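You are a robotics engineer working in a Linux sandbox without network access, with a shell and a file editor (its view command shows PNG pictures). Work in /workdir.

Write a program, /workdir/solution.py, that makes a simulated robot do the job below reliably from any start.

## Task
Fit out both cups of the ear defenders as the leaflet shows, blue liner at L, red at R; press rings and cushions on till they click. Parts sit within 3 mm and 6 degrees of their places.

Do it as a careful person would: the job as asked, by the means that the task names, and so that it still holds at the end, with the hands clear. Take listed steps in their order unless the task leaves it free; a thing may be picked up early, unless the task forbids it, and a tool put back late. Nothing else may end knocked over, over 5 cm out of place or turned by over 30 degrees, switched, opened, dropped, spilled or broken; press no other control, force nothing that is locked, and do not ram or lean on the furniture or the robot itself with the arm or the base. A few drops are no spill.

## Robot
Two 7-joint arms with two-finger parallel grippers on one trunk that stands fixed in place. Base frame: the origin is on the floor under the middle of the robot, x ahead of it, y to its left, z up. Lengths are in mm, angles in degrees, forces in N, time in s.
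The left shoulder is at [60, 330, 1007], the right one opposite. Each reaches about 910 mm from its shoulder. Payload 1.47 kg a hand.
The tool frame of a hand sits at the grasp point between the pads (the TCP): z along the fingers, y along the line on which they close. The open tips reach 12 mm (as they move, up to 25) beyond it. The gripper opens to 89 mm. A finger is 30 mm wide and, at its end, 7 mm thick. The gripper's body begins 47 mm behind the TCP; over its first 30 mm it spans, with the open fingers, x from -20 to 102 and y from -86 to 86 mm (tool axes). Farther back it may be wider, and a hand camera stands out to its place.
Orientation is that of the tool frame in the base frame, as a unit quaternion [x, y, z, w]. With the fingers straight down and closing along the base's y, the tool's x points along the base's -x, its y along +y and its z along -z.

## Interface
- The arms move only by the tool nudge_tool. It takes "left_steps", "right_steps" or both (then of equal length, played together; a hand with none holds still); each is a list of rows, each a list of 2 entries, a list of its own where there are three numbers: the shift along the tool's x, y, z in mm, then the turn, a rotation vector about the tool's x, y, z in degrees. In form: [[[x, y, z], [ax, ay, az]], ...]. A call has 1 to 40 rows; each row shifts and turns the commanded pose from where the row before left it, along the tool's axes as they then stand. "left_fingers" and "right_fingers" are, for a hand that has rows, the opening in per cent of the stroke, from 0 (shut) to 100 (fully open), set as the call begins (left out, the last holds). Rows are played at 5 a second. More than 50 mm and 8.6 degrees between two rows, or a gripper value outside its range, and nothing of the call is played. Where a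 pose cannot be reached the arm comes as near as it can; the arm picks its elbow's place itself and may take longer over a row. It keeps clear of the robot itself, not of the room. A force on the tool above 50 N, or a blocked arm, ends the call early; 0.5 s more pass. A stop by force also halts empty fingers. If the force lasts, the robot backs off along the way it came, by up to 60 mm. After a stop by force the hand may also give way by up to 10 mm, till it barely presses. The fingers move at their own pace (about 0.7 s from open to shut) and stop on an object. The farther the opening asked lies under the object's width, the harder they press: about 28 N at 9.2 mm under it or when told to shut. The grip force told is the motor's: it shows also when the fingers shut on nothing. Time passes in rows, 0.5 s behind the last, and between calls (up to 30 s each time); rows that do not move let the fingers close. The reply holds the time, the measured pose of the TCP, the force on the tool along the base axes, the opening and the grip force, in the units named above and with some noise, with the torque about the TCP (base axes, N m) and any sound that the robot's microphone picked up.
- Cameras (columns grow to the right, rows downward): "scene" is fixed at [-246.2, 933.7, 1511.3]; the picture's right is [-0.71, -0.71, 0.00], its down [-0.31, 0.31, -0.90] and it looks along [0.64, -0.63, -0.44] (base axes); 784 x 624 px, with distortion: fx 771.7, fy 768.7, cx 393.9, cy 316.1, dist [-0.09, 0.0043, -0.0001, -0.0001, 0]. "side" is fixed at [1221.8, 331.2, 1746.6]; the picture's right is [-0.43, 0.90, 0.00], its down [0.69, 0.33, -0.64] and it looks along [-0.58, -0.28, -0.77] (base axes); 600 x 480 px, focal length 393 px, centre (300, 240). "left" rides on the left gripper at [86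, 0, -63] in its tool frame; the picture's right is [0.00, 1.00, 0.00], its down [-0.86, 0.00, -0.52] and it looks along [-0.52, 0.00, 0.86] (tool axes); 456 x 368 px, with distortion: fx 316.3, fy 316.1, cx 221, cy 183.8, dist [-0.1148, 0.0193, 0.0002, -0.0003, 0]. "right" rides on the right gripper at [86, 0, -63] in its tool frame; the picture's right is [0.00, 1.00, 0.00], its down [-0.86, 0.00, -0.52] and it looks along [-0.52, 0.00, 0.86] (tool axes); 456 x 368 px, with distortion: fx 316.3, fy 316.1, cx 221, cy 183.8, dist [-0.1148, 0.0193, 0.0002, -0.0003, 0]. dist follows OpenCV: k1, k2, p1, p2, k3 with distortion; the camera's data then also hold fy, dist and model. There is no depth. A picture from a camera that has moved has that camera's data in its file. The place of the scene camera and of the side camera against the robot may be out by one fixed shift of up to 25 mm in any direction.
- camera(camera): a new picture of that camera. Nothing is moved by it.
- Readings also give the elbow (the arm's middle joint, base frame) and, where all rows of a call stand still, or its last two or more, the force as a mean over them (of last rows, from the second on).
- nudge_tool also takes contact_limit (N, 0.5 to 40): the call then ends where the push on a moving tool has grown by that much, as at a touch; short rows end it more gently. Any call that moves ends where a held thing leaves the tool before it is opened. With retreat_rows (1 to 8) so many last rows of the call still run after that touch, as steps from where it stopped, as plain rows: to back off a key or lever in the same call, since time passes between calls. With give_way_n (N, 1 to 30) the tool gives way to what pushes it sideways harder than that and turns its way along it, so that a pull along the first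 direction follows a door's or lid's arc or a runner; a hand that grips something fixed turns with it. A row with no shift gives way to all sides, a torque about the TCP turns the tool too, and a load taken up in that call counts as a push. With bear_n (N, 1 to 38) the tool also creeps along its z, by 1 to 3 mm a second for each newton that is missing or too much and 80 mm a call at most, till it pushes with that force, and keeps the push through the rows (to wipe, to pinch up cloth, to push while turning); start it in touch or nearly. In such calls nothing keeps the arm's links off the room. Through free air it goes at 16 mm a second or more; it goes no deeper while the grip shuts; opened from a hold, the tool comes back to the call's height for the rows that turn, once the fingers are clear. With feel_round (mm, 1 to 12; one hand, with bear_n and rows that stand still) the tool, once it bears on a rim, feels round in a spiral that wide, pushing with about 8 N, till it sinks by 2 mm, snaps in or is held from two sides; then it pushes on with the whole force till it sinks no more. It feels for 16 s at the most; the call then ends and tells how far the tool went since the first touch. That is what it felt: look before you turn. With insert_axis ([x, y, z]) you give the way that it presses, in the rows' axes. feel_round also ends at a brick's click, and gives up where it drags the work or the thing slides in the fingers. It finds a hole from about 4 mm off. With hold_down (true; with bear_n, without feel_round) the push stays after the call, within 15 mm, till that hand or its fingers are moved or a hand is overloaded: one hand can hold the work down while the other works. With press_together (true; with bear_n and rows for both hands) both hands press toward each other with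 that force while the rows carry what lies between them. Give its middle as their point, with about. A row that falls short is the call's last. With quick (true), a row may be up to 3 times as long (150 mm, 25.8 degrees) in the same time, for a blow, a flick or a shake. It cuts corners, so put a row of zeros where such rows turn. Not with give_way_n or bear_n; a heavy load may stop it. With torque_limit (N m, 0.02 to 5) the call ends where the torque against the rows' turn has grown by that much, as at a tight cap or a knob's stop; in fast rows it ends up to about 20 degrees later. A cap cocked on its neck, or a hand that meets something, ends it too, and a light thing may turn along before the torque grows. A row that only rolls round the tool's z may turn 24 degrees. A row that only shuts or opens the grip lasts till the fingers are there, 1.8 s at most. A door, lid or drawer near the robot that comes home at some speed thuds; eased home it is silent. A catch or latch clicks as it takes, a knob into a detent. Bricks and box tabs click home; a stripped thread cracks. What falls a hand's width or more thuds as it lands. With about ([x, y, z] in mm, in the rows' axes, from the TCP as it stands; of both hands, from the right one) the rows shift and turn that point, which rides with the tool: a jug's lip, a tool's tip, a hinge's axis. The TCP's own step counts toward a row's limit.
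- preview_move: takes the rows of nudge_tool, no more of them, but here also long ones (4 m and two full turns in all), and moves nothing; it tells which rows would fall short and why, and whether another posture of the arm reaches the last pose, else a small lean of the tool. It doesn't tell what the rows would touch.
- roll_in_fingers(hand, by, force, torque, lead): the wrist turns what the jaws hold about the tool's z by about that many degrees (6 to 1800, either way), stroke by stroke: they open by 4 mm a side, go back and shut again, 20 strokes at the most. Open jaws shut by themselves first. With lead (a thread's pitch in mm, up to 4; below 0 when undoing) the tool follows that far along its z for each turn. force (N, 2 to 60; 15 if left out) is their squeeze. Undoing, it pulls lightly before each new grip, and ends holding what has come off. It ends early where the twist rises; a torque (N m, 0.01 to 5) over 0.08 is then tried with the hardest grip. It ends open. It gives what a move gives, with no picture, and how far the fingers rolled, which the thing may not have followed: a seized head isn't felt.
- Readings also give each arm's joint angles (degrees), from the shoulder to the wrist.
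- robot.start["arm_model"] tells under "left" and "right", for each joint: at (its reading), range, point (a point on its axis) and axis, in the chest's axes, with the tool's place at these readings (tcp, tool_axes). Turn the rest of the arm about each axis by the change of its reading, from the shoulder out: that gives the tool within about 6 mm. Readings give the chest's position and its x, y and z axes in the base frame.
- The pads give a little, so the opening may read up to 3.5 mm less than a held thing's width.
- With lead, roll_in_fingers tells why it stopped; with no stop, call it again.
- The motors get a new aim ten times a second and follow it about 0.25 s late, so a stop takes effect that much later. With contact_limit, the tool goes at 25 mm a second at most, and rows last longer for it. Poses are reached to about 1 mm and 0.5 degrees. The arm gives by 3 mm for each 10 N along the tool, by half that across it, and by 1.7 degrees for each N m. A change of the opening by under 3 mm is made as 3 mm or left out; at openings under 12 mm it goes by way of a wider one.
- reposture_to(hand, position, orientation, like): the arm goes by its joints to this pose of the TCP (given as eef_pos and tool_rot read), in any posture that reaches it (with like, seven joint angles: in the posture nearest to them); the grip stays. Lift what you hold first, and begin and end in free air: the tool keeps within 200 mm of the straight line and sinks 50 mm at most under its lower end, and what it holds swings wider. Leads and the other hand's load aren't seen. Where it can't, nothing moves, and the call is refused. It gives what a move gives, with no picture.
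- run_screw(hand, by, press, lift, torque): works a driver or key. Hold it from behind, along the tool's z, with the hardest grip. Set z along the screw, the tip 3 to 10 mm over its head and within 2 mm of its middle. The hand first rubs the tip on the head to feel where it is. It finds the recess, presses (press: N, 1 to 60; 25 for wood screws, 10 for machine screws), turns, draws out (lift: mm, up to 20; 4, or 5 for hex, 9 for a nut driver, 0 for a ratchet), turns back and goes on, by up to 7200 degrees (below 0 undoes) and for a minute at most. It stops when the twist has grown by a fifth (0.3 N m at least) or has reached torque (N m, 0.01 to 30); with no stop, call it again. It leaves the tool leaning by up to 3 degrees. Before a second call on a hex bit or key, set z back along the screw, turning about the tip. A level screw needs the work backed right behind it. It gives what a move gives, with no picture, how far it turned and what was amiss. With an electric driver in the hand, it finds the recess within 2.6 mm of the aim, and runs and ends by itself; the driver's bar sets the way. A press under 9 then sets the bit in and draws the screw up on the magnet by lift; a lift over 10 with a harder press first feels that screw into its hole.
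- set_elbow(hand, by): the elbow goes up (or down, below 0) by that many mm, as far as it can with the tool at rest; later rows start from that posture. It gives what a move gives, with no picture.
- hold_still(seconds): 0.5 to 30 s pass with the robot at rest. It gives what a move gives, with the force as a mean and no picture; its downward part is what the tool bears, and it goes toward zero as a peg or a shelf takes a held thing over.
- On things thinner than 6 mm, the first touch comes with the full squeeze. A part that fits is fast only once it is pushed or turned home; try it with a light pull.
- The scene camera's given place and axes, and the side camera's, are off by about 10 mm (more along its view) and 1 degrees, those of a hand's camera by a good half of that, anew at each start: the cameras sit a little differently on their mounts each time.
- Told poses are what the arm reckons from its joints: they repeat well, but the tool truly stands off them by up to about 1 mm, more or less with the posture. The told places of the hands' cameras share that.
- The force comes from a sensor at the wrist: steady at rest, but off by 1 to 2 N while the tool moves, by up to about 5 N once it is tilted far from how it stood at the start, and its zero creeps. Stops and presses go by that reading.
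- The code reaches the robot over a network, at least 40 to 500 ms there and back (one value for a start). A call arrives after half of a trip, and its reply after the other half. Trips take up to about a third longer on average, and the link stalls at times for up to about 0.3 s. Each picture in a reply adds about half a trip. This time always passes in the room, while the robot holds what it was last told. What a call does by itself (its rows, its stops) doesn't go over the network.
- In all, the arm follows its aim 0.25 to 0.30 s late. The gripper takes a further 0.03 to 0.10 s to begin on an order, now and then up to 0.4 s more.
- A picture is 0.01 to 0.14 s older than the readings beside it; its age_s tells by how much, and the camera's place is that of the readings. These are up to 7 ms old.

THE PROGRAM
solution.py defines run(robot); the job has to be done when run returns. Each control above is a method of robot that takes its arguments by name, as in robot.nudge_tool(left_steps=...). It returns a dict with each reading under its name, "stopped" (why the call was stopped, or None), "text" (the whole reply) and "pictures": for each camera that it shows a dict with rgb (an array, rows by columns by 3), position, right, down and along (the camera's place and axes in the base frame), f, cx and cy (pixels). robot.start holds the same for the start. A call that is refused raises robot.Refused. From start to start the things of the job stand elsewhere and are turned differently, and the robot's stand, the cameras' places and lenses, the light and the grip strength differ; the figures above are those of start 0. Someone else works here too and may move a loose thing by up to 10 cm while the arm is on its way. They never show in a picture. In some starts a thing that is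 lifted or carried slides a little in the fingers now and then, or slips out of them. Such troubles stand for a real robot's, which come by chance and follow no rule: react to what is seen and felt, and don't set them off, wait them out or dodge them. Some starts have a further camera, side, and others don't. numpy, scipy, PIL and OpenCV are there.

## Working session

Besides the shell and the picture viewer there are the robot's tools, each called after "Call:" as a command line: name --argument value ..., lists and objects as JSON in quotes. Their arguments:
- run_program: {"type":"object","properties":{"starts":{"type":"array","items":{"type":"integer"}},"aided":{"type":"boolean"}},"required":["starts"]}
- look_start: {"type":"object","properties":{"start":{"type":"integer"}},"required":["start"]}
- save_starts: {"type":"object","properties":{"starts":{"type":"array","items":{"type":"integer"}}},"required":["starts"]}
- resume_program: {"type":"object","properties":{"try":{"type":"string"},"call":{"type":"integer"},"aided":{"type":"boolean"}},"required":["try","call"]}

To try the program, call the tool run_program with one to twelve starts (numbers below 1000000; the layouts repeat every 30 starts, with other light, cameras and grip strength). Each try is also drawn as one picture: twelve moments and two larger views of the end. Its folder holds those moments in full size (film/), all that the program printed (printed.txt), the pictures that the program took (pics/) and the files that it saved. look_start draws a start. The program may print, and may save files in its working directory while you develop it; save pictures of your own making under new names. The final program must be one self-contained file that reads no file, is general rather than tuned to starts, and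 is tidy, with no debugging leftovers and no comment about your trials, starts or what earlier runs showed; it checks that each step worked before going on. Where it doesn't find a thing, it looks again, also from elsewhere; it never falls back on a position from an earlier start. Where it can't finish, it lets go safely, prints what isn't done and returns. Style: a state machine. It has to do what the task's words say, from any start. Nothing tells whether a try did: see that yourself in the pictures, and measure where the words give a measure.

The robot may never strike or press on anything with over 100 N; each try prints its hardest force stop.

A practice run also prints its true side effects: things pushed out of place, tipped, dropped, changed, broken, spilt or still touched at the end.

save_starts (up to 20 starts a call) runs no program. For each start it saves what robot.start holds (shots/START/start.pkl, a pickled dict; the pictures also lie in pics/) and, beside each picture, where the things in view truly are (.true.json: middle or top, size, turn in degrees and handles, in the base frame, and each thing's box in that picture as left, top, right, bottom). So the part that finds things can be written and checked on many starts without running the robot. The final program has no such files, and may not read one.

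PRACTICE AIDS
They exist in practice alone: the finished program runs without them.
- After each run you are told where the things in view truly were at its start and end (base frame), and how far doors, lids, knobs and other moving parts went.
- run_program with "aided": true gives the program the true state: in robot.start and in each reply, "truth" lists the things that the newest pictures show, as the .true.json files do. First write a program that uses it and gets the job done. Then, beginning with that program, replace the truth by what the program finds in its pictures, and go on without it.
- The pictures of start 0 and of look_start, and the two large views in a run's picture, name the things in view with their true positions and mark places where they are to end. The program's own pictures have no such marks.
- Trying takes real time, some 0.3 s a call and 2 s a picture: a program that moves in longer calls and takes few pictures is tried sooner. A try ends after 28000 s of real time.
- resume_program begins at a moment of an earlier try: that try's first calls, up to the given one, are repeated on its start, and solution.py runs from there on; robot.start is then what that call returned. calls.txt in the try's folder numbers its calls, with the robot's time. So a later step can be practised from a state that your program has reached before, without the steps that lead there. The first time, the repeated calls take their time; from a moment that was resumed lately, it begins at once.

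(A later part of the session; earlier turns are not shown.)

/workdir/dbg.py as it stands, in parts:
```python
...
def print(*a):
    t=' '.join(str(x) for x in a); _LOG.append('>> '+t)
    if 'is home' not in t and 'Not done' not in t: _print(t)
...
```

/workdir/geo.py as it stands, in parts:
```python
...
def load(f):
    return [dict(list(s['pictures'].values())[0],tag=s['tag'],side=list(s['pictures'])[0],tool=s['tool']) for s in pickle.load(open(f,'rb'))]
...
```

```bash
cd /workdir && cat src/d_vision.py
```

```text
# ---------------------------------------------------------------- seeing

WOOD = np.array([0.33, -0.75, 4.25])     # the table's usual tint, for pictures that show none of it
GREY = (-0.21, 0.65)                     # the hue of colourless things against it
COLOUR_SPREAD = (0.35, 0.4, 0.9)
FACE_SPREAD = (0.25, 0.3, 0.5)
SURROUND = oval(54, 43, 0, 24)[:, :3]    # the ground just round a part

# How far a guess may be off: along, and about, the thing's x, y and z.
LEVEL = (3, 3, 0, 0, 0, 3)
NEARLY_LEVEL = (3, 3, 2, 1, 1, 5)
SLID = (3, 0, 0, 0, 0, 0)
IN_FINGERS = (3, 0.5, 2, 0, 3, 0)
FREE = (3, 3, 3, 4, 4, 4)

STROKE = 88.8


def finger_length(opening):
    """How far the tips reach beyond the TCP: the fingers swing on links."""
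    return np.sqrt(55.0 ** 2 - (np.clip(opening, 0, STROKE) / 2 - 8.9) ** 2) - 30.2


def with_sheen(colour):
    """The colour as it shows where a lamp glances off it: greyer and lighter."""
    shift = 0.55 * np.subtract(GREY, colour[:2])
    return np.add(colour, [*shift, np.linalg.norm(shift)])


def camera_pose(picture):
    axes = np.column_stack([picture["right"], picture["down"], picture["along"]])
    return Pose(picture["position"], Rotation.from_matrix(axes).as_matrix())


class View:
    """A picture of a hand's camera, with the pose and opening that the hand had."""

    def __init__(self, picture, tool, opening, mount):
        self.picture, self.tool, self.opening = picture, tool, opening
        self.rgb = np.asarray(picture["rgb"], np.float32)
        root = np.sqrt(cv2.GaussianBlur(self.rgb, (0, 0), 0.7) + 6)
        r, g, b = np.moveaxis(root, 2, 0)
        # Colour counts for more than brightness, so that shadows give weak edges.
        self.tones = np.dstack([(r + g + b) / 3, 1.5 * (r - g), (r + g) / 2 - b]).astype(np.float32)
        slope = np.linalg.norm(np.gradient(self.tones, axis=1), axis=2)
        self.grain = max(0.02, float(np.median(slope)))
        logs = np.log(self.rgb + 4)
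        r, g, b = np.moveaxis(logs, 2, 0)
        self.tints = np.dstack([r - g, b - g, logs.mean(axis=2)])
        wood = (r - b > 0.55) & (r - g > -0.05) & (r - g < 0.7)
        self.tints -= np.median(self.tints[wood], axis=0) if wood.sum() > 500 else WOOD
        self.set_mount(mount)

    def set_mount(self, mount):
        self.camera = self.tool @ mount
        self.clear = np.full(self.rgb.shape[:2], 255, np.uint8)
        tip, inner = finger_length(self.opening), self.opening / 2
        for side in (-1, 1):
            corners = [(x, side * y, z) for x in (-17, 17)
                       for y, z in ((inner - 1.5, tip + 2), (inner + 10, tip + 2),
                                    (inner - 1.5, tip - 55), (inner + 26, tip - 55))]
            self.hide(self.tool(corners))
        self.clear[:3] = self.clear[-3:] = self.clear[:, :3] = self.clear[:, -3:] = 0

    def hide(self, points):
        """Leave out of account what lies behind these points."""
        cv2.fillConvexPoly(self.clear, cv2.convexHull(self.pixels(points).astype(np.int32)), 0)

    def pixels(self, points, camera=None):
        camera, lens = camera or self.camera, self.picture
        local = (points - camera.p) @ camera.R
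        depth = np.maximum(local[..., 2], 1.0)
        x, y = local[..., 0] / depth, local[..., 1] / depth
        k1, k2, p1, p2, k3 = lens.get("dist", np.zeros(5))
        r2 = np.minimum(x * x + y * y, 2.0)
        gain = 1 + r2 * (k1 + r2 * (k2 + r2 * k3))
        x, y = (x * gain + 2 * p1 * x * y + p2 * (r2 + 2 * x * x),
                y * gain + 2 * p2 * x * y + p1 * (r2 + 2 * y * y))
        return np.stack([lens["f"] * x + lens["cx"], lens.get("fy", lens["f"]) * y + lens["cy"]], -1)

    @staticmethod
    def read(image, pixels, how=cv2.INTER_LINEAR):
        grid = np.clip(pixels, -1000, 5000).astype(np.float32)
        if grid.ndim == 2:
            return View.read(image, grid[None], how)[0]
        return cv2.remap(image, grid[..., 0], grid[..., 1], how, borderMode=cv2.BORDER_REPLICATE)

    def shows(self, pixels):
        return self.read(self.clear, pixels, cv2.INTER_NEAREST) > 0

    def share_in_sight(self, points):
        return float(self.shows(self.pixels(points)).mean())

    def faces(self, pose):
        """Whether a thing shows its top, not just its side."""
        ray = self.camera.p - pose.p
        return ray @ pose.R[:, 2] > 0.25 * np.linalg.norm(ray)

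    def colour_share(self, points, colour):
        """How evenly the points are coloured, from 0 to 1; 0 unless it is in about that colour."""
        pixels = self.pixels(points)
        tints = self.read(self.tints, pixels)[self.shows(pixels)]
        if len(tints) < 5:
            return 0.0
        middle = np.median(tints, axis=0)
        if np.linalg.norm((middle - colour) / COLOUR_SPREAD) > 1:
            return 0.0
        return float(np.mean(np.linalg.norm((tints - middle) / FACE_SPREAD, axis=1) < 1))

    def ground(self, height):
        """The level frame, at that height over the table, in the middle of the picture, and the
        reach of the picture from there."""
        along = self.camera.R[:, 2]
        distance = (TABLE + height - self.camera.p[2]) / along[2]
        return Pose.level(*(self.camera.p + distance * along), self.tool.yaw), (0.6 * distance, 0.7 * distance)

    def plan(self, plane, half_size, step):
        """Pixels of a grid on the plane's x and y, and the grid's two scales."""
        xs, ys = (np.arange(-round(h / step), round(h / step) + 1) * step for h in half_size)
        grid = np.stack(np.meshgrid(xs, ys, [0.0], indexing="ij"), -1)[:, :, 0]
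        return self.pixels(plane(grid)), xs, ys

    def search(self, thing, around, reach, swing, step):
        """Poses within `reach` and `swing` of `around` whose outline runs along edges.

        Gives (score, pose), the best first.
        """
        radius = np.linalg.norm(thing.edges[:, :2], axis=1).max()
        yaws = np.linspace(-swing, swing, 2 * math.ceil(math.radians(swing) * radius / (3 * step)) + 1)
        turns = [turn("z", yaw) for yaw in yaws]
        points = np.array([thing.edges[:, :3] @ R.T for R in turns])
        eye = around.inverse()(self.camera.p)
        cells = np.rint((eye + (points - eye) * (eye[2] - thing.level) / (eye[2] - points[..., 2:]))[..., :2] / step)
        half = int(np.abs(cells).max()) + 1
        pixels, xs, ys = self.plan(around @ Pose(UP * thing.level), np.add(reach, half * step), step)
        per_cell = float(np.median(np.linalg.norm(np.diff(pixels, axis=0), axis=2)))
        tones = self.tones if per_cell < 1.5 else cv2.GaussianBlur(self.tones, (0, 0), per_cell / 3)
        plan, seen = self.read(tones, pixels), self.shows(pixels).astype(np.float32)
        gx, gy = np.gradient(plan, axis=(0, 1))
        strength = (gx * gx + gy * gy).sum(2) + (4 * self.grain * max(1.0, per_cell) ** 0.5) ** 2
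        fields = [seen * (gx * gx - gy * gy).sum(2) / strength, seen * 2 * (gx * gy).sum(2) / strength]
        fields = [cv2.GaussianBlur(f, (0, 0), 0.6) for f in fields]
        scores = []
        for R, places in zip(turns, cells.astype(int) + half):
            nx, ny = R[:2, :2] @ thing.edges[:, 3:5].T
            sums = []
            for image, weight in zip(fields + [seen], (nx * nx - ny * ny, 2 * nx * ny, 1.0)):
                kernel = np.zeros((2 * half + 1, 2 * half + 1), np.float32)
                np.add.at(kernel, tuple(places.T), weight)
                sums.append(cv2.matchTemplate(image, kernel, cv2.TM_CCORR))
            scores.append((sums[0] + sums[1]) / np.maximum(sums[2], 0.6 * len(nx)))
        best, which = np.max(scores, axis=0), np.argmax(scores, axis=0)
        peaks = np.argwhere((best == ndimage.maximum_filter(best, int(6 / step) | 1)) & (best > 0.15))
        return best_first([(float(best[i, j]), around @ Pose.level(xs[i + half], ys[j + half], 0, yaws[which[i, j]]))
                           for i, j in peaks])

    def trace(self, thing, pose, reach):
        """The picture's edges within `reach` pixels of the outline.

        Gives the outline's points that found one, the edges' pixels and normals, and how many
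        points were in sight.
        """
        points = thing.contours(pose.inverse()(self.camera.p))
        count = points.shape[1]
        forward = np.column_stack([-thing.edges[:, 4], thing.edges[:, 3], np.zeros(count)])
        pixels = self.pixels(pose(points)).reshape(-1, 2)
        along = self.pixels(pose(points + forward)).reshape(-1, 2) - pixels
        along /= np.linalg.norm(along, axis=1)[:, None] + 1e-9
        across = np.column_stack([along[:, 1], -along[:, 0]])
        offsets = np.arange(-reach - 1.5, reach + 1.6, 0.25)
        lines = pixels[:, None] + across[:, None] * offsets[:, None]
        profile = sum(self.read(self.tones, lines + k * along[:, None], cv2.INTER_CUBIC)
                      for k in (-2, -1, 0, 1, 2)) / 5
        slope = 4 * np.linalg.norm(ndimage.gaussian_filter1d(profile, 2, axis=1, order=1), axis=2)
        is_peak = (slope == ndimage.maximum_filter(slope, (1, 5))) & (np.abs(offsets) <= reach)
        is_peak &= slope > 2 * self.grain
        merit = is_peak * np.sqrt(slope) * np.exp(-0.5 * (offsets / reach) ** 2)
        edges = pixels + across * offsets[merit.argmax(axis=1)][:, None]
        merit = merit.max(axis=1).reshape(2, count)
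        seen = self.shows(lines).all(axis=1).reshape(2, count).all(axis=0)
        hits = (merit.argmax(axis=0) * count + np.arange(count))[seen & merit.any(axis=0)]
        return points.reshape(-1, 3)[hits], edges[hits], across[hits], int(seen.sum())

    def misses(self, traced, pose, camera=None):
        points, edges, across, _ = traced
        return ((self.pixels(pose(points), camera) - edges) * across).sum(axis=1)

    def fit(self, thing, guess, slack, reaches=(4, 2.5, 2), also=()):
        """The pose that lays the outline on the edges, and the share of it that they bear out.

        slack tells how far off the guess may be in each of its six freedoms (0: not at all);
        also holds further views that the pose has to fit.
        """
        slack, change, traces = np.array(slack, float), np.zeros(6), {}

        def misses(x):
            return np.concatenate([view.misses(traced, guess.changed(x * slack)) for view, traced in traces.items()])

        for reach in reaches:
            traces = {view: view.trace(thing, guess.changed(change * slack), reach) for view in (self, *also)}
            if any(len(traced[0]) < 15 for traced in traces.values()):
                return guess, 0.0
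            change = least_squares(lambda x: np.r_[soften(misses(x), reach / 4), x], change,
                                   max_nfev=12, method="lm").x
        in_sight = sum(max(traced[3], 0.5 * len(thing.edges)) for traced in traces.values())
        return guess.changed(change * slack), float(np.sum(np.abs(misses(change)) < 1.0) / in_sight)

    def shade(self, pose):
        """How much darker than usual it is round a part that lies on the table or a tray."""
        pixels = self.pixels(pose(SURROUND))
        light = self.read(self.tints, pixels)[self.shows(pixels), 2]
        return max(0.0, 0.1 - np.percentile(light, 65)) if len(light) and pose.p[2] < TABLE + 8 else 0.0

    def likeness(self, thing, pose, share):
        if thing.colour is None:
            return share
        return share * self.colour_share(pose(thing.face), np.subtract(thing.colour, (0, 0, self.shade(pose))))

    def guesses(self, thing, planes, reach, swing, step):
        """Rough poses of such things near one of the planes, as (likeness, pose), the best first."""
        return best_first([(self.likeness(thing, pose, score), pose) for plane in planes
                           for score, pose in self.search(thing, plane, reach, swing, step)[:40]])

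    def find(self, thing, planes, reach, swing, step, slack, tries=6, least=None):
        """Such things near one of the planes, as (merit, pose), the best first.

        The merit runs from 0, for the poorest likeness that passes, to 1.
        """
        least = least or thing.least
        guesses = distinct(self.guesses(thing, planes, reach, swing, step), min(reach[0] / 8, 20))[:tries]
        fits = [self.fit(thing, pose, slack) for score, pose in guesses if score > 0.18]
        found = [((self.likeness(thing, pose, share) - least) / (1 - least), pose) for pose, share in fits]
        return distinct([item for item in found if item[0] > 0])

    def find_near(self, thing, guesses, reach, slack):
        """The pose of a thing that is expected within `reach` and a few degrees of a guess, or None."""
        found = self.find(thing, guesses, (reach, reach), 9, 0.8, slack, 4, least=0.5)
        return found[0][1] if found else None

    def parts(self, heights=(2,)):
        """All parts that lie flat in the picture, as (kind, pose)."""
        planes, reach = [self.ground(height)[0] for height in heights], self.ground(0)[1]
        found = [(merit, pose, kind) for kind in KINDS for merit, pose in self.find(
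            kind.shape, planes, reach, 90, max(1.0, reach[0] / 150), NEARLY_LEVEL)]
        return [(kind, pose) for _, pose, kind in distinct(found)]

    def leads(self, thing):
        """Places where the picture shows something like the thing, at any height; the likeliest first."""
        planes, reach = [self.ground(height)[0] for height in (2, 15, 30, 45)], self.ground(0)[1]
        return [pose.p for score, pose in distinct(self.guesses(thing, planes, reach, 90, 2.5)) if score > 0.12]

    def tray(self, heights=(0,)):
        """The pose of the tray that shows best, or None."""
        planes, reach = [self.ground(height)[0] for height in heights], self.ground(0)[1]
        found = [pose for score, pose in self.guesses(TRAY, planes, reach, 45, 2.0) if score > TRAY.least]
        return self.fit(TRAY, found[0], LEVEL)[0] if found else None

    def tags(self, defenders):
        """The side, 1 or -1, of each lettered tag that shows on the defenders."""
        return {letter: side for letter, colour in TAG_COLOURS.items() for side in (1, -1)
                if self.colour_share(defenders(TAG + [TAG_X, side * CUP_Y, 0]), colour) > 0}

    def agreement(self, thing, pose):
        """How much of the thing's outline, as far as it is in sight, lies close to edges."""
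        traced = self.trace(thing, pose, 3.5)
        return (np.sum(np.abs(self.misses(traced, pose)) < 3) + 1) / (traced[3] + 1)

    def judge(self, thing):
        """A function that scores many poses at once, given as origins and axes, by edges and colour."""
        gy, gx = np.gradient(self.tones, axis=(0, 1))
        strength = (gx * gx + gy * gy).sum(2) + (3 * self.grain) ** 2
        field = np.dstack([(gx * gx - gy * gy).sum(2), 2 * (gx * gy).sum(2)]) / strength[..., None]
        field = cv2.GaussianBlur(field, (0, 0), 0.8) + cv2.GaussianBlur(field, (0, 0), 3)
        plain, paled = (np.clip(1.6 - 1.4 * np.linalg.norm((self.tints - colour) / COLOUR_SPREAD, axis=2), 0, 1)
                        for colour in (thing.colour, with_sheen(thing.colour)))
        alike = cv2.GaussianBlur((np.maximum(plain, 0.8 * paled) * (self.clear > 0)).astype(np.float32), (0, 0), 1)
        sparse = Shape([thing.edges[::2]], 0, leans=True)
        forward = np.cross(UP, sparse.edges[:, 3:6] * [1, 1, 0])

        def scores(origins, axes):
            def project(points):
                return self.pixels(points @ axes.transpose(0, 2, 1) + origins[:, None])

            points = sparse.contours(np.einsum("ni,nij->nj", self.camera.p - origins, axes))[0]
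            pixels = project(points)
            along = project(points + forward) - pixels
            dx, dy = np.moveaxis(along, -1, 0) / (np.linalg.norm(along, axis=-1) + 0.01)
            square, slanted = np.moveaxis(self.read(field, pixels), -1, 0)
            edges = square * (dy * dy - dx * dx) - slanted * 2 * dx * dy
            inside, outside = (self.read(alike, pixels + np.stack([-dy, dx], -1) * step) for step in (-2.5, 2.5))
            face = self.read(alike, project(thing.face[::3])).mean(axis=1)
            return (edges * inside + inside - outside).mean(axis=1) * face * axes[:, 2, 2].clip(0) ** 0.15

        return scores

    def confirm(self, thing, expected, others):
        """The first of the poses that the picture bears out nearly as well as any, or None."""
        poses = [pose for pose in (expected, *others) if pose]
        shares = [self.agreement(thing, pose) * self.likeness(thing, pose, 1.0) ** 0.5 for pose in poses]
        return next((pose for pose, share in zip(poses, shares) if share > max(0.5, max(shares) - 0.15)), None)


def best_first(found):
    return sorted(found, key=lambda item: -item[0])


def distinct(found, distance=35.0):
    """Of finds that begin with a merit and a pose, the best at each place."""
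    kept = []
    for item in best_first(found):
        if all(apart(item[1].p, other[1].p) >= distance for other in kept):
            kept.append(item)
    return kept


def find_askew(views, thing, point, others):
    """Such a thing near the point, however it leans, from two pictures: its likeness and its pose.

    others holds the middles of things that it is not.
    """
    thing, others = thing.leaning(), np.reshape(others, (-1, 3))
    judges, foot = [view.judge(thing) for view in views], thing.edges[::6, :3] * [1, 1, 0]

    def frames(x):
        """Origins and axes from columns that hold the middle's place, the tilts about x and y, and the yaw."""
        axes = spin(x[3:].T * [1, 1, 0]) @ spin(x[3:].T * UP)
        return x[:3].T - axes[..., 2] * thing.level / 2, axes

    def is_possible(origins, axes):
        """Whether poses keep out of the table and out of the other things."""
        middles = origins + axes[..., 2] * thing.level / 2
        return ((origins[:, 2] + (axes[:, 2] @ foot.T).min(axis=1) > TABLE - 6)
                & np.all(np.linalg.norm((middles[:, None] - others) * [1, 1, 2], axis=2) > 14, axis=1))

    def cost(x):
        poses = frames(x)
        return -sum(judge(*poses) for judge in judges) * is_possible(*poses)

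    def fitted(guess):
        pose, share = views[0].fit(thing, guess, FREE, (6, 4, 2.5, 2), views[1:])
        likeness = max(view.likeness(thing, pose, share) * view.faces(pose) for view in views)
        return likeness * is_possible(pose.p[None], pose.R[None])[0], pose

    bounds = [(point[0] - 50, point[0] + 50), (point[1] - 50, point[1] + 50), (TABLE + 4, TABLE + 68),
              (-70, 70), (-70, 70), (-100, 100)]
    found = []
    for seed in range(3):
        x = differential_evolution(cost, bounds, strategy="rand1bin", maxiter=200, popsize=30, tol=0.003, seed=seed,
                                   mutation=(0.3, 0.8), recombination=0.9, polish=False, vectorized=True,
                                   updating="deferred").x
        found.append(fitted(Pose(*(batch[0] for batch in frames(x[:, None])))))
    for _ in range(3):
        best = best_first(found)[0][1]
        found += [fitted(best.changed(jolt)) for jolt in np.vstack([np.eye(6), -np.eye(6)]) * (3, 3, 4, 8, 8, 8)]
    return best_first(found)[0]


def soften(misses, scale):
    """Residuals whose squares grow only as a logarithm, so that stray edges pull little."""
    return np.sign(misses) * np.sqrt(2 * np.log1p((misses / scale) ** 2))


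def solve_mount(mount, sightings):
    """Where the camera truly sits on the hand, from things seen in several pictures.

    sightings holds (view, number of the thing, its pose there, its traced outline).
    Gives the mount and the share of the outlines that agree with it.
    """
    views = list(dict.fromkeys(view for view, *_ in sightings))
    first = {number: pose for _, number, pose, _ in reversed(sightings)}
    numbers = list(first)

    def misses(x):
        fixed = mount.changed(x[:6] * (6, 6, 6, 0.8, 0.8, 0.8))
        wobble = x[6:6 + 3 * len(views)].reshape(-1, 3) * 0.25
        moves = x[6 + 3 * len(views):].reshape(-1, 3) * 10
        cameras = {view: (view.tool @ fixed).shifted(w) for view, w in zip(views, wobble)}
        poses = {n: first[n] @ Pose.level(dx, dy, 0, yaw) for n, (dx, dy, yaw) in zip(numbers, moves)}
        return fixed, [view.misses(traced, poses[n], cameras[view]) for view, n, _, traced in sightings]

    x = np.zeros(6 + 3 * len(views) + 3 * len(numbers))
    for scale in (8.0, 2.0, 0.6):
        x = least_squares(lambda x: np.r_[0.3 * soften(np.concatenate(misses(x)[1]), scale), x * min(1, 1 / scale)],
                          x, max_nfev=10).x
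    fixed, left = misses(x)
    return fixed, float(np.mean([np.median(np.abs(m)) < 0.7 for m in left]))
```

```bash
cd /workdir && cat src/f_plan.py; cat dbg.py; cat t22.py t30.py t20.py
```

```text
# ---------------------------------------------------------------- planning

def on_table(x, y):
    return np.array([x, y, TABLE])


@dataclass
class Grip:
    """A way to take a part."""
    hand: Hand
    style: tuple                 # how the planner came by it
    tool: Pose                   # in the part's frame
    way_in: np.ndarray           # the direction from which the hand comes
    opening: float
    shut: float
    cost: float


class GripPlanner:
    """Finds the ways to take a part for which the fingers have room."""

    TWISTS = range(-90, 91, 15)                      # of the hand against the part
    ALONGS = (-8, 4, 16, 22, 28, -22, -36, -48)      # of the fingers' lowest corner, from the part's middle
    RISES = (0, 3, -7)                               # of that corner, over its usual height
    PLAIN = ("sides", 0, -8, 0)                      # the one grip in which a part is set on its cup
    MOST_ROLL = 30.0
    WALL = 19.0                                      # from a ring's or cushion's side to its hole
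    OFFS = np.arange(-4.0, 15.0)                     # of a finger from the part

    # Points on the outside of a finger, and under the gripper's body, from the finger's tip.
    FINGER = np.array([(x, y, -up) for x in np.linspace(-FINGER_HALF_WIDTH, FINGER_HALF_WIDTH, 5)
                       for y, up in ((0, 0), (3.5, 0), (7, 0), (8.5, 10), (10, 20), (14, 35), (26, 50))])
    BODY = np.array([(x, y, -68) for x in (-20, 20, 60, 100) for y in np.linspace(-80, 80, 9)])

    def __init__(self, kind, part, relief):
        self.kind, self.part, self.relief = kind, part, relief
        self.edge = oval(kind.length / 2, kind.width / 2, 0, 180)

    def grips(self, hand, cup):
        return filter(None, itertools.chain(self.side_grips(hand, cup), self.face_grips(hand)))

    def side_grips(self, hand, cup):
        """Grips that close in the part's plane. Those along it lean as far as the cup needs, too."""
        for twist in self.TWISTS:
            frame = Pose.level(0, 0, 0, twist)
            x, y, z = (self.part @ frame).R[:, 1]
            heading, roll = math.degrees(math.atan2(-x, y)), math.degrees(math.asin(z))
            place = Pose.level(*self.part.p, heading)
            lean = twist == 0 and hand.lean_for(place, cup) or hand.lean_for(place, leans=(*LEANS, 12))
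            if lean is None or abs(roll) > self.MOST_ROLL:
                continue
            upright = turn("z", heading) @ turn("x", roll)
            axes = (self.part @ frame).R.T @ upright @ hand_axes(0, lean)
            ahead = math.copysign(1.0, axes[0, 2])
            for along, rise in itertools.product(self.ALONGS, self.RISES):
                lowest = np.array([ahead * along, 0, self.kind.hold + rise])
                tips = frame @ Pose(lowest + ahead * FINGER_HALF_WIDTH * axes[:, 0], axes)
                for name, faces, width, cost in self.holds(tips, abs(twist) <= 15 and along == self.ALONGS[0]):
                    style = (name, twist, along, rise)
                    cost += 10 * (style != self.PLAIN) + 0.08 * abs(twist) + 0.2 * abs(roll) + 3 * (rise != 0)
                    shut = width - self.kind.squeeze * max(1.0, width / self.kind.width) ** 1.5
                    yield self.lay_out(hand, style, tips, upright[:, 2], faces, width, shut, cost)

    def holds(self, tips, over_hole):
        """What fingers with their tips there can close on, as its name, faces, width and cost."""
        firm, brushed = (self.between(tips, self.edge[:, :3] + UP * self.kind.height * share) for share in (0.62, 1))
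        if firm is None or brushed is None:
            return
        slope = 1 - np.min((self.edge[firm[0], 3:5] @ tips.R[:2, 1]) ** 2)
        low, high = min(firm[1][0], brushed[1][0]), max(firm[1][1], brushed[1][1])
        width = float(np.ptp(firm[1]))
        if slope < 0.4:
            yield "sides", (low, high), width, 20 * (1 + self.kind.clicks) * slope + high - low - width
        if self.kind.clicks and over_hole:
            yield "left wall", (low, low + self.WALL), self.WALL, 0.0
            yield "right wall", (high - self.WALL, high), self.WALL, 0.0

    def face_grips(self, hand):
        """Grips on the two faces of a part that leans steeply, at its raised edge."""
        kind, part, normal = self.kind, self.part, self.part.R[:, 2]
        heading = wrap(math.degrees(math.atan2(normal[1], normal[0])) + 90, 180)
        lean = hand.lean_for(Pose.level(*part.p, heading), leans=(12, *LEANS))
        if lean is None or part.tilt < self.MOST_ROLL:
            return
        body = np.vstack([self.edge[:, :3] * scale + UP * z for scale in np.linspace(0.3, 1, 15) for z in (0, kind.height)])
        top = max(part(kind.outline * [1, 1, 0.5]), key=lambda point: point[2])
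        side = math.copysign(1.0, normal @ turn("z", heading)[:, 1])
        for roll, depth in itertools.product((10, 20, self.MOST_ROLL), (19, 15, 11, 8)):
            upright = turn("z", heading) @ turn("x", side * roll)
            tips = part.inverse() @ Pose(top - upright[:, 2] * depth, upright @ hand_axes(0, lean))
            cost = 12 + 0.15 * abs(90 - part.tilt - roll) + 0.5 * (19 - depth)
            yield self.lay_out(hand, ("faces", roll, depth), tips, upright[:, 2], self.between(tips, body)[1],
                               kind.height, max(0.0, kind.height - 12), cost)

    @staticmethod
    def between(tips, points):
        """Of the points that lie between the fingers, the two outermost: their numbers and places; or None."""
        local = tips.inverse()(points)
        covered = np.flatnonzero((np.abs(local[:, 0]) < FINGER_HALF_WIDTH) & (local[:, 2] < 0))
        if len(covered) < 4:
            return None
        ends = covered[[local[covered, 1].argmin(), local[covered, 1].argmax()]]
        return ends, local[ends, 1]

    def lay_out(self, hand, style, tips, way_in, faces, width, shut, cost):
        """The grip whose fingers close on these faces, or None if they have no room on the way in."""
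        span, length = faces[1] - faces[0], finger_length(width if self.kind is RING else shut)
        gaps = []
        for face, side in zip(faces, (-1, 1)):
            shifts = np.column_stack([0 * self.OFFS, face + side * self.OFFS, finger_length(span + 2 * self.OFFS) - length])
            points = (self.part @ tips)(self.FINGER * [1, side, 1] + shifts[:, None])
            blocked = np.any([self.relief.leeway(points + back * way_in) < 1 for back in (0, 12, 25)], axis=(0, 2))
            gaps.append(min(self.OFFS[blocked].min(initial=self.OFFS[-1]) - 0.5, STROKE - span))
        offs = np.clip(0.4 * np.array(gaps), 1.2, 5.5)
        tool = tips @ Pose((0, (sum(faces) - offs[0] + offs[1]) / 2, -length))
        if min(gaps) < 1.5 or self.relief.leeway((self.part @ tool)(self.BODY + UP * length)).min() < 4:
            return None
        cost += sum(0.25 * max(10 - gap, 0) ** 2 for gap in gaps)
        return Grip(hand, style, tool, way_in, float(span + offs.sum()), shut, float(cost))


class SlidePlanner:
    """Plans how to slide the defenders by their band till they face the robot, within both arms' reach.

    It works on a grid of the poses (x, y, heading) round the present one.
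    """

    SHIFTS = (np.arange(-260, 41, 10.0), np.arange(-160, 161, 10.0), np.arange(-132, 133, 6.0))
    GRIPS = (-63, -42, -21, 0, 21, 42, 63)       # round the band from its crown
    GRIP_HEIGHT = TRAY_RIM + 2
    FINGERS = [(x, y, 0) for x in (0, 13, 26) for y in (-22, 22)]    # the places that open fingers take up

    def __init__(self, hands, defenders, room, edge):
        self.hands, self.defenders, self.room, self.edge = hands, defenders, room, edge
        self.start = tuple(int(np.abs(shifts).argmin()) for shifts in self.SHIFTS)
        dx, dy, dyaw = np.meshgrid(*self.SHIFTS, indexing="ij")
        self.x, self.y, self.yaw = defenders.p[0] + dx, defenders.p[1] + dy, defenders.yaw + dyaw
        self.effort = np.hypot(np.hypot(dx, dy), dyaw)

    def placed(self, x, y, z):
        """Where a point of the defenders is in each of the grid's poses."""
        cos, sin = np.cos(np.radians(self.yaw)), np.sin(np.radians(self.yaw))
        return np.stack([self.x + cos * x - sin * y, self.y + sin * x + cos * y, 0 * cos + TABLE + z], -1)

    def awkwardness(self, lean, spare, heading):
        """By how much the cups lie too far for that lean, and the defenders are turned too much."""
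        least = np.min([hand.spare_reach(self.placed(CUP_X, side * CUP_Y, z), self.yaw, lean)
                        for hand in self.hands for side in (1, -1) for z in (CUP_RIM, CUP_RIM + 70)], axis=0)
        return np.maximum(spare - least, 0) + np.maximum(np.abs(wrap(self.yaw)) - heading, 0)

    def is_needed(self):
        return self.awkwardness(30, SPARE_REACH + 3, 25)[self.start] > 0

    def clearance(self):
        """How far the defenders keep from other things and from hanging over the table's edge."""
        least = np.inf
        for x, y, _ in np.vstack(defenders_tops()):
            points = self.placed(x, y, 0)
            overhang = 40 if x < BAND_X - 10 else 0
            least = np.minimum(least, np.minimum(self.room(points), points[..., 0] - self.edge + overhang))
        return least

    def grips(self):
        """All ways to hold the band: hand, grip in the defenders' frame, lean, and where it serves."""
        for hand, angle, flip, lean in itertools.product(self.hands, self.GRIPS, (90, -90), (12, 30)):
            grip = Pose.level(BAND_X, 0, self.GRIP_HEIGHT, angle) @ Pose.level(-BAND_RADIUS, 0, 0, flip)
            grip = grip @ Pose((-12, 0, 0))
            tips, heading = self.placed(*grip.p), self.yaw + grip.yaw
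            serves = hand.can_work(tips, heading, lean)
            if serves[self.start] and self.room((self.defenders @ grip)(self.FINGERS)).min() > 4:
                yield hand, grip, lean, serves, hand.wrist_twist(tips, heading)

    def plan(self):
        """The hand, grip and lean, and the defenders' poses on the way; None if nothing is to be won."""
        clearance = self.clearance()
        free = clearance >= min(6.0, clearance[self.start])
        cost = self.awkwardness(20, SPARE_REACH + 8, 6) + 0.03 * self.effort + 0.7 * np.maximum(16 - clearance, 0)
        best = cost[self.start] - 3, None
        for hand, grip, lean, serves, twist in self.grips():
            regions = ndimage.label(free & serves, np.ones((3, 3, 3)))[0]
            allowed = regions == regions[self.start]
            total = np.where(allowed, cost + 0.02 * (twist + twist[self.start] + lean), np.inf)
            if total.min() < best[0]:
                best = total.min(), (hand, grip, lean, allowed, np.unravel_index(total.argmin(), total.shape))
        if best[1] is None:
            return None
        hand, grip, lean, allowed, goal = best[1]
        cells = self.way(goal, np.where(allowed, 1 + 0.5 * np.maximum(16 - clearance, 0), np.inf))
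        return hand, grip, lean, [Pose.level(self.x[c], self.y[c], TABLE, self.yaw[c]) for c in cells]

    def way(self, goal, toll):
        """The cheapest chain of cells from the start to the goal, given what each costs to enter."""
        steps = np.array(list(np.ndindex(3, 3, 3))) - 1
        queue, came_from = [(0.0, self.start, None)], {}
        while goal not in came_from:
            spent, cell, before = heapq.heappop(queue)
            if cell in came_from:
                continue
            came_from[cell] = before
            for step in steps[((steps + cell >= 0) & (steps + cell < toll.shape)).all(axis=1)]:
                after = tuple(step + cell)
                if after not in came_from and np.isfinite(toll[after]):
                    heapq.heappush(queue, (spent + toll[after] * math.hypot(*step), after, cell))
        cells = [goal]
        while came_from[cells[-1]] != self.start:
            cells.append(came_from[cells[-1]])
        return cells[::-1]



# ---- development logging (not part of the final program)
import pickle as _pk, time as _tm, traceback as _tb
_DROP=0; _RNG={}; _PLAN={}; _TR=[None]; _EXTRA=False; _LOG=[]; _VIEWS=[]; _J=[]
np.set_printoptions(precision=1,suppress=True,linewidth=200)
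def _ps(p): return 'None' if p is None else f"{p.p} y{p.yaw:.1f} t{p.tilt:.1f}"
_play=Hand.play; _look=Hand.look
def _p(self,rows,opening=None,**o):
    if _DROP and _JOB and _J[-1] in('carry','set_in') and opening is None and not o and len(rows)>4:
        j=_JOB[0]; rng=_RNG.setdefault(j.done,np.random.default_rng(int(abs(j.trays[0].p[1])*10)+j.done))
        if j.done not in _PLAN: _PLAN[j.done]=('carry' if rng.random()<_DROP else 'set_in',rng.random())
        st,fr=_PLAN[j.done]; lat=np.linalg.norm((np.sum([r[0] for r in rows],axis=0)@self.pose.R.T)[:2])
        if st==_J[-1] and lat>30:
            _PLAN[j.done]=('',0); k=(len(rows)-2)*fr; part=[[list(np.multiply(x,k%1)) for x in rows[int(k)]]]
            _play(self,rows[:int(k)]+part); _play(self,[STILL]*3,self.opening+25)
            _LOG.append(f'## DROP at {j.defenders.inverse()(self.tips)}'); self.reply['stopped']='dropped'; return 'dropped'
    r=_play(self,rows,opening,**o); q=self.reply
    extra={k:v for k,v in q.items() if not k.startswith(('left','right','chest','stop')) and k not in('clock','text','pictures','truth')}
    _LOG.append(f"  {q['clock']:.0f} {self.side[0]} n{len(rows)} {'' if opening is None else 'o%.0f'%opening} {' '.join(f'{k[0]}{k[1]}{x:g}' for k,x in o.items() if np.isscalar(x))} {self.tips} y{self.pose.yaw:.0f} l{180-self.pose.tilt:.0f} op{self.read('opening')} g{self.read('grasp_force')} F{np.round(self.read('contact_force')).astype(int)} j{np.round(self.read('joint angles')).astype(int)} e{self.read('elbow')[1]:.0f} {'STOP '+str(r)[8:75] if r else ''} {extra or ''}")
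    return r
def _l(self):
    v=_look(self); v.index=len(_VIEWS)
    _VIEWS.append(dict(told=(self.told_mount.p,self.told_mount.R),picture=v.picture,tool=(v.tool.p,v.tool.R),opening=v.opening,mount=(self.mount.p,self.mount.R),side=self.side,t=self.reply['clock'],line=len(_LOG),state=_J[-1] if _J else None,job=_snap()))
    tr=_TR[0]; _VIEWS[-1]['truth']=tr
    _LOG.append(f"  picture {v.index}")
    return v
_JOB=[]
def _snap():
    j=_JOB[0]; f=lambda p: None if p is None else (p.p,p.R)
    return dict(done=j.done,on_cup=j.on_cup,defenders=f(j.defenders),part=f(j.part),in_hand=f(j.in_hand),sides=j.sides,trays=[f(t) for t in j.trays],loose=[(KINDS.index(k),f(p)) for k,p in j.loose])
Hand.play=_p; Hand.look=_l
def _wrap(cls,name,after):
    f=getattr(cls,name)
    def g(self,*a,**k):
        r=f(self,*a,**k); t=after(self,r,*a)
        if t: _LOG.append('## '+t)
        return r
    g.__name__=name; setattr(cls,name,g)
def _state(name):
    f=getattr(Job,name)
    def g(self):
        _JOB[:]=[self]
        if _EXTRA and name=='carry' and _J[-1]=='pick': _J.append('gripped'); self.hand.look()
        _J.append(name); _LOG.append(f'== {self.done} {name}'); return f(self)
    g.__name__=name; setattr(Job,name,g)
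for _n in 'prepare survey find_defenders arrange choose_part search_part approach size_up pick put_down carry set_in recover make_room check press finish'.split():
    if hasattr(Job,_n): _state(_n)
_find=View.find
def _f(self,thing,*a,**k):
    r=_find(self,thing,*a,**k); self.merit=r[0][0] if r else -1; return r
View.find=_f
_wrap(View,'find_near',lambda s,r,th,g,*a:None if _J[-1]=='survey' or g[0].p[2]>752 and _J[-1] in('carry','set_in','check') else f"near m{s.merit:.2f} "+('None' if r is None else f"{_ps(r)} d {(g[0].inverse()@r).p} {spin_of((g[0].inverse()@r).R)}"))
_wrap(View,'confirm',lambda s,r,th,e,o:'conf '+('None' if r is None else 'same' if r is e else f'{(e.inverse()@r).p} {spin_of((e.inverse()@r).R)}')+' '+' '.join('-' if p is None else '%.2f'%(s.likeness(th,p,1)**.5*s.agreement(th,p)) for p in (e,*o)))
_fa=find_askew
def find_askew(*a):
    l,p=_fa(*a); _LOG.append(f'## askew {l:.2f} {p((0,0,a[1].level/2))} y{wrap(p.yaw,180):.0f} t{p.tilt:.0f}'+_truth(a[2])); return l,p
def _truth(p):
    T=_TR[0] or []; T=T.get('things',[]) if isinstance(T,dict) else T
    t=[x for x in T if 'defenders' not in x['name'] and 'centre' in x and apart(x['centre'],p)<45]
    return ' TRUE '+' '.join(f"{x['name'][-4:]}{x['centre']} y{wrap(x['yaw']+90,180):.0f} t{x['tilt']}" for x in t) if t else ''
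_grips=GripPlanner.grips
_min=min
def min(*a,**k):
    r=_min(*a,**k)
    if isinstance(r,Grip): _LOG.append(f'## grip {r.hand.side} {r.style} cost {r.cost:.1f} open {r.opening:.0f} shut {r.shut:.0f} of {_ps(_JOB[0].part)}')
    return r
_wrap(Job,'take_stock',lambda s,r,*a:'stock '+' '.join(f"{k.name[:3]}{p.p[:2].round().astype(int)}" for k,p in s.loose)+' trays '+' '.join(f"{t.p[:2].round().astype(int)}" for t in s.trays))
_wrap(Job,'find_defenders',lambda s,r:f'defenders {_ps(s.defenders)} {s.sides}')
_wrap(Job,'free_place',lambda s,r,*a:f'free place {r}')
_wrap(Job,'calibrate',lambda s,r:f'mount {bool(r)} {(s.hand.told_mount.inverse()@s.hand.mount).p} {10*spin_of((s.hand.told_mount.inverse()@s.hand.mount).R)}')
_wrap(SlidePlanner,'plan',lambda s,r:'plan '+('None' if r is None else f'{r[0].side} lean {r[2]} to {_ps(r[3][-1])}'))
_wrap(Hand,'cross',lambda s,r,*a:None if r else 'CROSS FAILED')
_wrap(Hand,'go',lambda s,r,*a:None if r else f'GO FAILED {(s.pose.inverse()@a[-1]).p} {spin_of((s.pose.inverse()@a[-1]).R)}')
_print=print
def print(*a):
    t=' '.join(str(x) for x in a); _LOG.append('>> '+t)
    if 'is home' not in t and 'Not done' not in t: _print(t)
_run=run
def run(robot):
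    t=_tm.process_time(); rp=robot.reposture_to
    def _rp(**k):
        r=rp(**k); _LOG.append(f"  REPOSTURE {k['hand']} {r['clock']:.0f} j{np.round(r[k['hand']+'_joint angles']).astype(int)} {r['stopped']}"); return r
    def _el(**k):
        r=robot.set_elbow(**k); _LOG.append(f"  ELBOW {k['hand']} {r['clock']:.0f} j{np.round(r[k['hand']+'_joint angles']).astype(int)} e{r[k['hand']+'_elbow'][1]:.0f} {r['stopped']}"); return r
    def _cam(**k):
        r=robot.camera(**k); _TR[0]=r.get('truth'); return r
    class RB:
        def __getattr__(s,n): return _rp if n=='reposture_to' else _el if n=='set_elbow' else _cam if n=='camera' else getattr(robot,n)
    try: _run(RB())
    except Exception: _LOG.append(_tb.format_exc()); raise
    finally:
        _LOG.append(f'cpu {_tm.process_time()-t:.0f}')
        open('log.txt','w').write('\n'.join(_LOG)+'\n'); _pk.dump(_VIEWS,open('views.pkl','wb'))
from t20 import *
V=views(sys.argv[1]); ims=[]
for i in eval(sys.argv[2]):
    job=mk(V,i); vs=V[i:i+2]; 
    pts=[v.ground(25)[0].p for v in vs]; pt=(pts[0]+pts[1])/2
    t=time.time(); l,p=find_askew(vs,job.kind.shape,pt,job.other_parts()); sh=job.kind.shape.leaning()
    print(i,'%.2f'%l,p((0,0,sh.level/2)),round(wrap(p.yaw,180)),round(p.tilt),[round(v.colour_share(p(sh.face),sh.colour),2) for v in vs],'%.1fs'%(time.time()-t))
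    for v in vs:
        im=draw(v,[(sh,p,'')],2.5); u=(v.pixels(p.p[None])[0]*2.5).astype(int); im=cv2.copyMakeBorder(im,250,250,250,250,0)
        ims.append(im[u[1]+250-210:u[1]+250+210,u[0]+250-150:u[0]+250+150])
mont(ims,'view/a.png',6,1)
from t20 import *
for run in [r.split('/')[1] for a in sys.argv[1:] for r in sorted(glob.glob(f'runs/{a}*'))]:
    L=open(f'runs/{run}/log.txt').read().split('\n')
    if not any(l.startswith('## askew') for l in L): continue
    V=views(run)
    for n,l in enumerate(L):
        if not l.startswith('## askew'): continue
        i=int(L[n-1].split()[1])-1; job=mk(V,i); vs=V[i:i+2]
        pt=(vs[0].ground(25)[0].p+vs[1].ground(25)[0].p)/2
        k,p=find_askew(vs,job.kind.shape,pt,job.other_parts())
        thr=np.clip(job.kind.shape.least,.55,.66)
        print(run[:3],run[9:],i,job.kind.name[:3],'OK ' if k>thr else '-- ',f'{k:.2f}',p((0,0,job.kind.shape.level/2)).round().astype(int),round(wrap(p.yaw,180)),round(p.tilt),'| was',' '.join(l[9:].split())[:95],flush=True)
from vw import *
import sys
def mk(V,i):
    class R: 
        start=pickle.load(open('shots/0/start.pkl','rb')); Refused=RuntimeError
    job=Job(R); j=V[i].d['job']; P=lambda t: None if t is None else Pose(*t)
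    job.done,job.on_cup,job.sides=j['done'],j['on_cup'],j['sides']
    job.defenders,job.part,job.in_hand=P(j['defenders']),P(j['part']),P(j['in_hand'])
    job.trays=[P(t) for t in j['trays']]; job.loose=[(KINDS[k],P(p)) for k,p in j.get('loose',[])]
    return job
if __name__=='__main__':
    V=views(sys.argv[1]); ims=[]
    for i in eval(sys.argv[2]):
        v=V[i]; job=mk(V,i); nxt=mk(V,min(i+1,len(V)-1)); items=[(job.looks(),nxt.defenders,'')]
        if job.in_hand: items.append((job.kind.shape if job.kind is RING else job.kind.shape.narrowed(v.opening/job.kind.width),v.tool@job.in_hand,''))
        im=draw(v,items,float(sys.argv[4])); cv2.putText(im,str(i),(5,25),0,.9,(0,255,255),2); ims.append(im)
    mont(ims,'view/a.png',int(sys.argv[3]),1)
```

```bash
cd /workdir && python3 - <<'E'
import json,glob
for s in range(30):
    names={}
    for f in glob.glob(f'shots/{s}/pics/*.true.json'):
        T=json.load(open(f)); T=T.get('things',T) if isinstance(T,dict) else T
        for x in T: names[x['name']]=x
    if s==0: print(list(names))
    print(s,' | '.join(f"{n[:12]} {[round(c) for c in (x.get('centre') or x.get('top'))[:2]]}" for n,x in names.items() if not any(k in n for k in('pad','liner','ring','cushion'))))
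E
```

```text
['ear defenders', 'damper pad', 'cup liner', 'clamp ring', 'ear cushion']
0 ear defender [758, -75]
1 ear defender [712, 12]
2 ear defender [690, 40] | ceiling ligh [279, -698]
3 ear defender [611, -94] | foam tray [608, 204] | jar lid [855, -198] | leaflet [832, -470] | knobbed jar [855, -198]
4 ear defender [665, -20]
5 ear defender [628, 1] | foam tray [611, 301]
6 ear defender [588, 6] | jar lid [855, -98]
7 ear defender [737, 77] | foam tray [725, 350]
8 ear defender [702, 16]
9 ear defender [621, -88] | foam tray [630, 169]
10 ear defender [694, 57] | ceiling ligh [229, -648] | foam tray [667, 343]
11 ear defender [642, 56] | foam tray [628, 296]
12 ear defender [685, 100] | foam tray [666, 404] | case lid [853, 392]
13 ear defender [675, 45] | foam tray [634, 328]
14 ear defender [709, -72]
15 ear defender [712, 30] | ceiling ligh [279, -648] | foam tray [729, 353]
16 ear defender [705, 16] | foam tray [662, 305]
17 ear defender [708, 77]
18 ear defender [687, -29] | ceiling ligh [279, -798]
19 ear defender [635, -30]
20 ear defender [695, -49]
21 ear defender [680, 58] | foam tray [646, 319]
22 ear defender [681, 96] | foam tray [681, 357] | case lid [854, 422] | spare case [854, 422] | sorting tray [880, 380]
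23 ear defender [656, 5] | foam tray [613, 260]
24 ear defender [717, 30]
25 ear defender [640, 46] | foam tray [629, 330]
26 ear defender [614, -34] | leaflet [832, -420] | jar lid [855, -148] | knobbed jar [855, -148] | foam tray [611, 205]
27 ear defender [648, -66] | foam tray [605, 238]
28 ear defender [680, 55]
29 ear defender [583, -66] | foam tray [599, 176] | case lid [804, 272] | spare case [803, 192]
```

```bash
cd /workdir && python3 t22.py 024_start101 "[24,38]"; grep -n "askew" runs/024_start101/log.txt
```

```text
24 0.46 [551.3 140.5 785.4] -33 77 [0.94, 0.74] 7.2s
38 0.45 [551.8 141.3 789.6] 53 73 [0.86, 0.76] 7.7s
124:## askew 0.47 [551.3 140.5 785.1] y-33 t77 TRUE  pad[548.0, 143.0, 774.0] y28 t63
130:## askew 0.36 [ 543.9 -150.6  803. ] y5 t16 TRUE hion[546.0, -151.0, 763.0] y0 t0
135:## askew 0.55 [ 661.1 -103.8  779.4] y2 t78
141:## askew 0.62 [536.4 263.1 782.7] y-86 t66 TRUE iner[576.0, 248.0, 759.0] y-2 t0
154:## askew 0.00 [678.9 343.5 762.2] y4 t1 TRUE  pad[679.0, 344.0, 762.0] y5 t0
159:## askew 0.59 [694.5 203.1 784.4] y1 t71
164:## askew 0.44 [551.7 141.3 789.5] y52 t73 TRUE  pad[548.0, 143.0, 774.0] y28 t63
170:## askew 0.44 [ 551.2 -245.9  778.1] y10 t25 TRUE hion[550.0, -247.0, 763.0] y4 t0
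205:## askew 0.24 [ 643.3 -561.   829.1] y84 t43
221:## askew 0.26 [ 711.6 -561.8  817.6] y22 t55
226:## askew 0.00 [ 723.4 -238.1  781.6] y-54 t69
231:## askew 0.43 [ 553.  -238.3  786.3] y52 t61 TRUE hion[550.0, -247.0, 763.0] y4 t0
237:## askew 0.57 [727.6 231.5 778.8] y-88 t82
243:## askew 0.43 [ 667.6 -250.4  781.5] y-13 t53 TRUE ring[656.0, -242.0, 762.0] y0 t0
```

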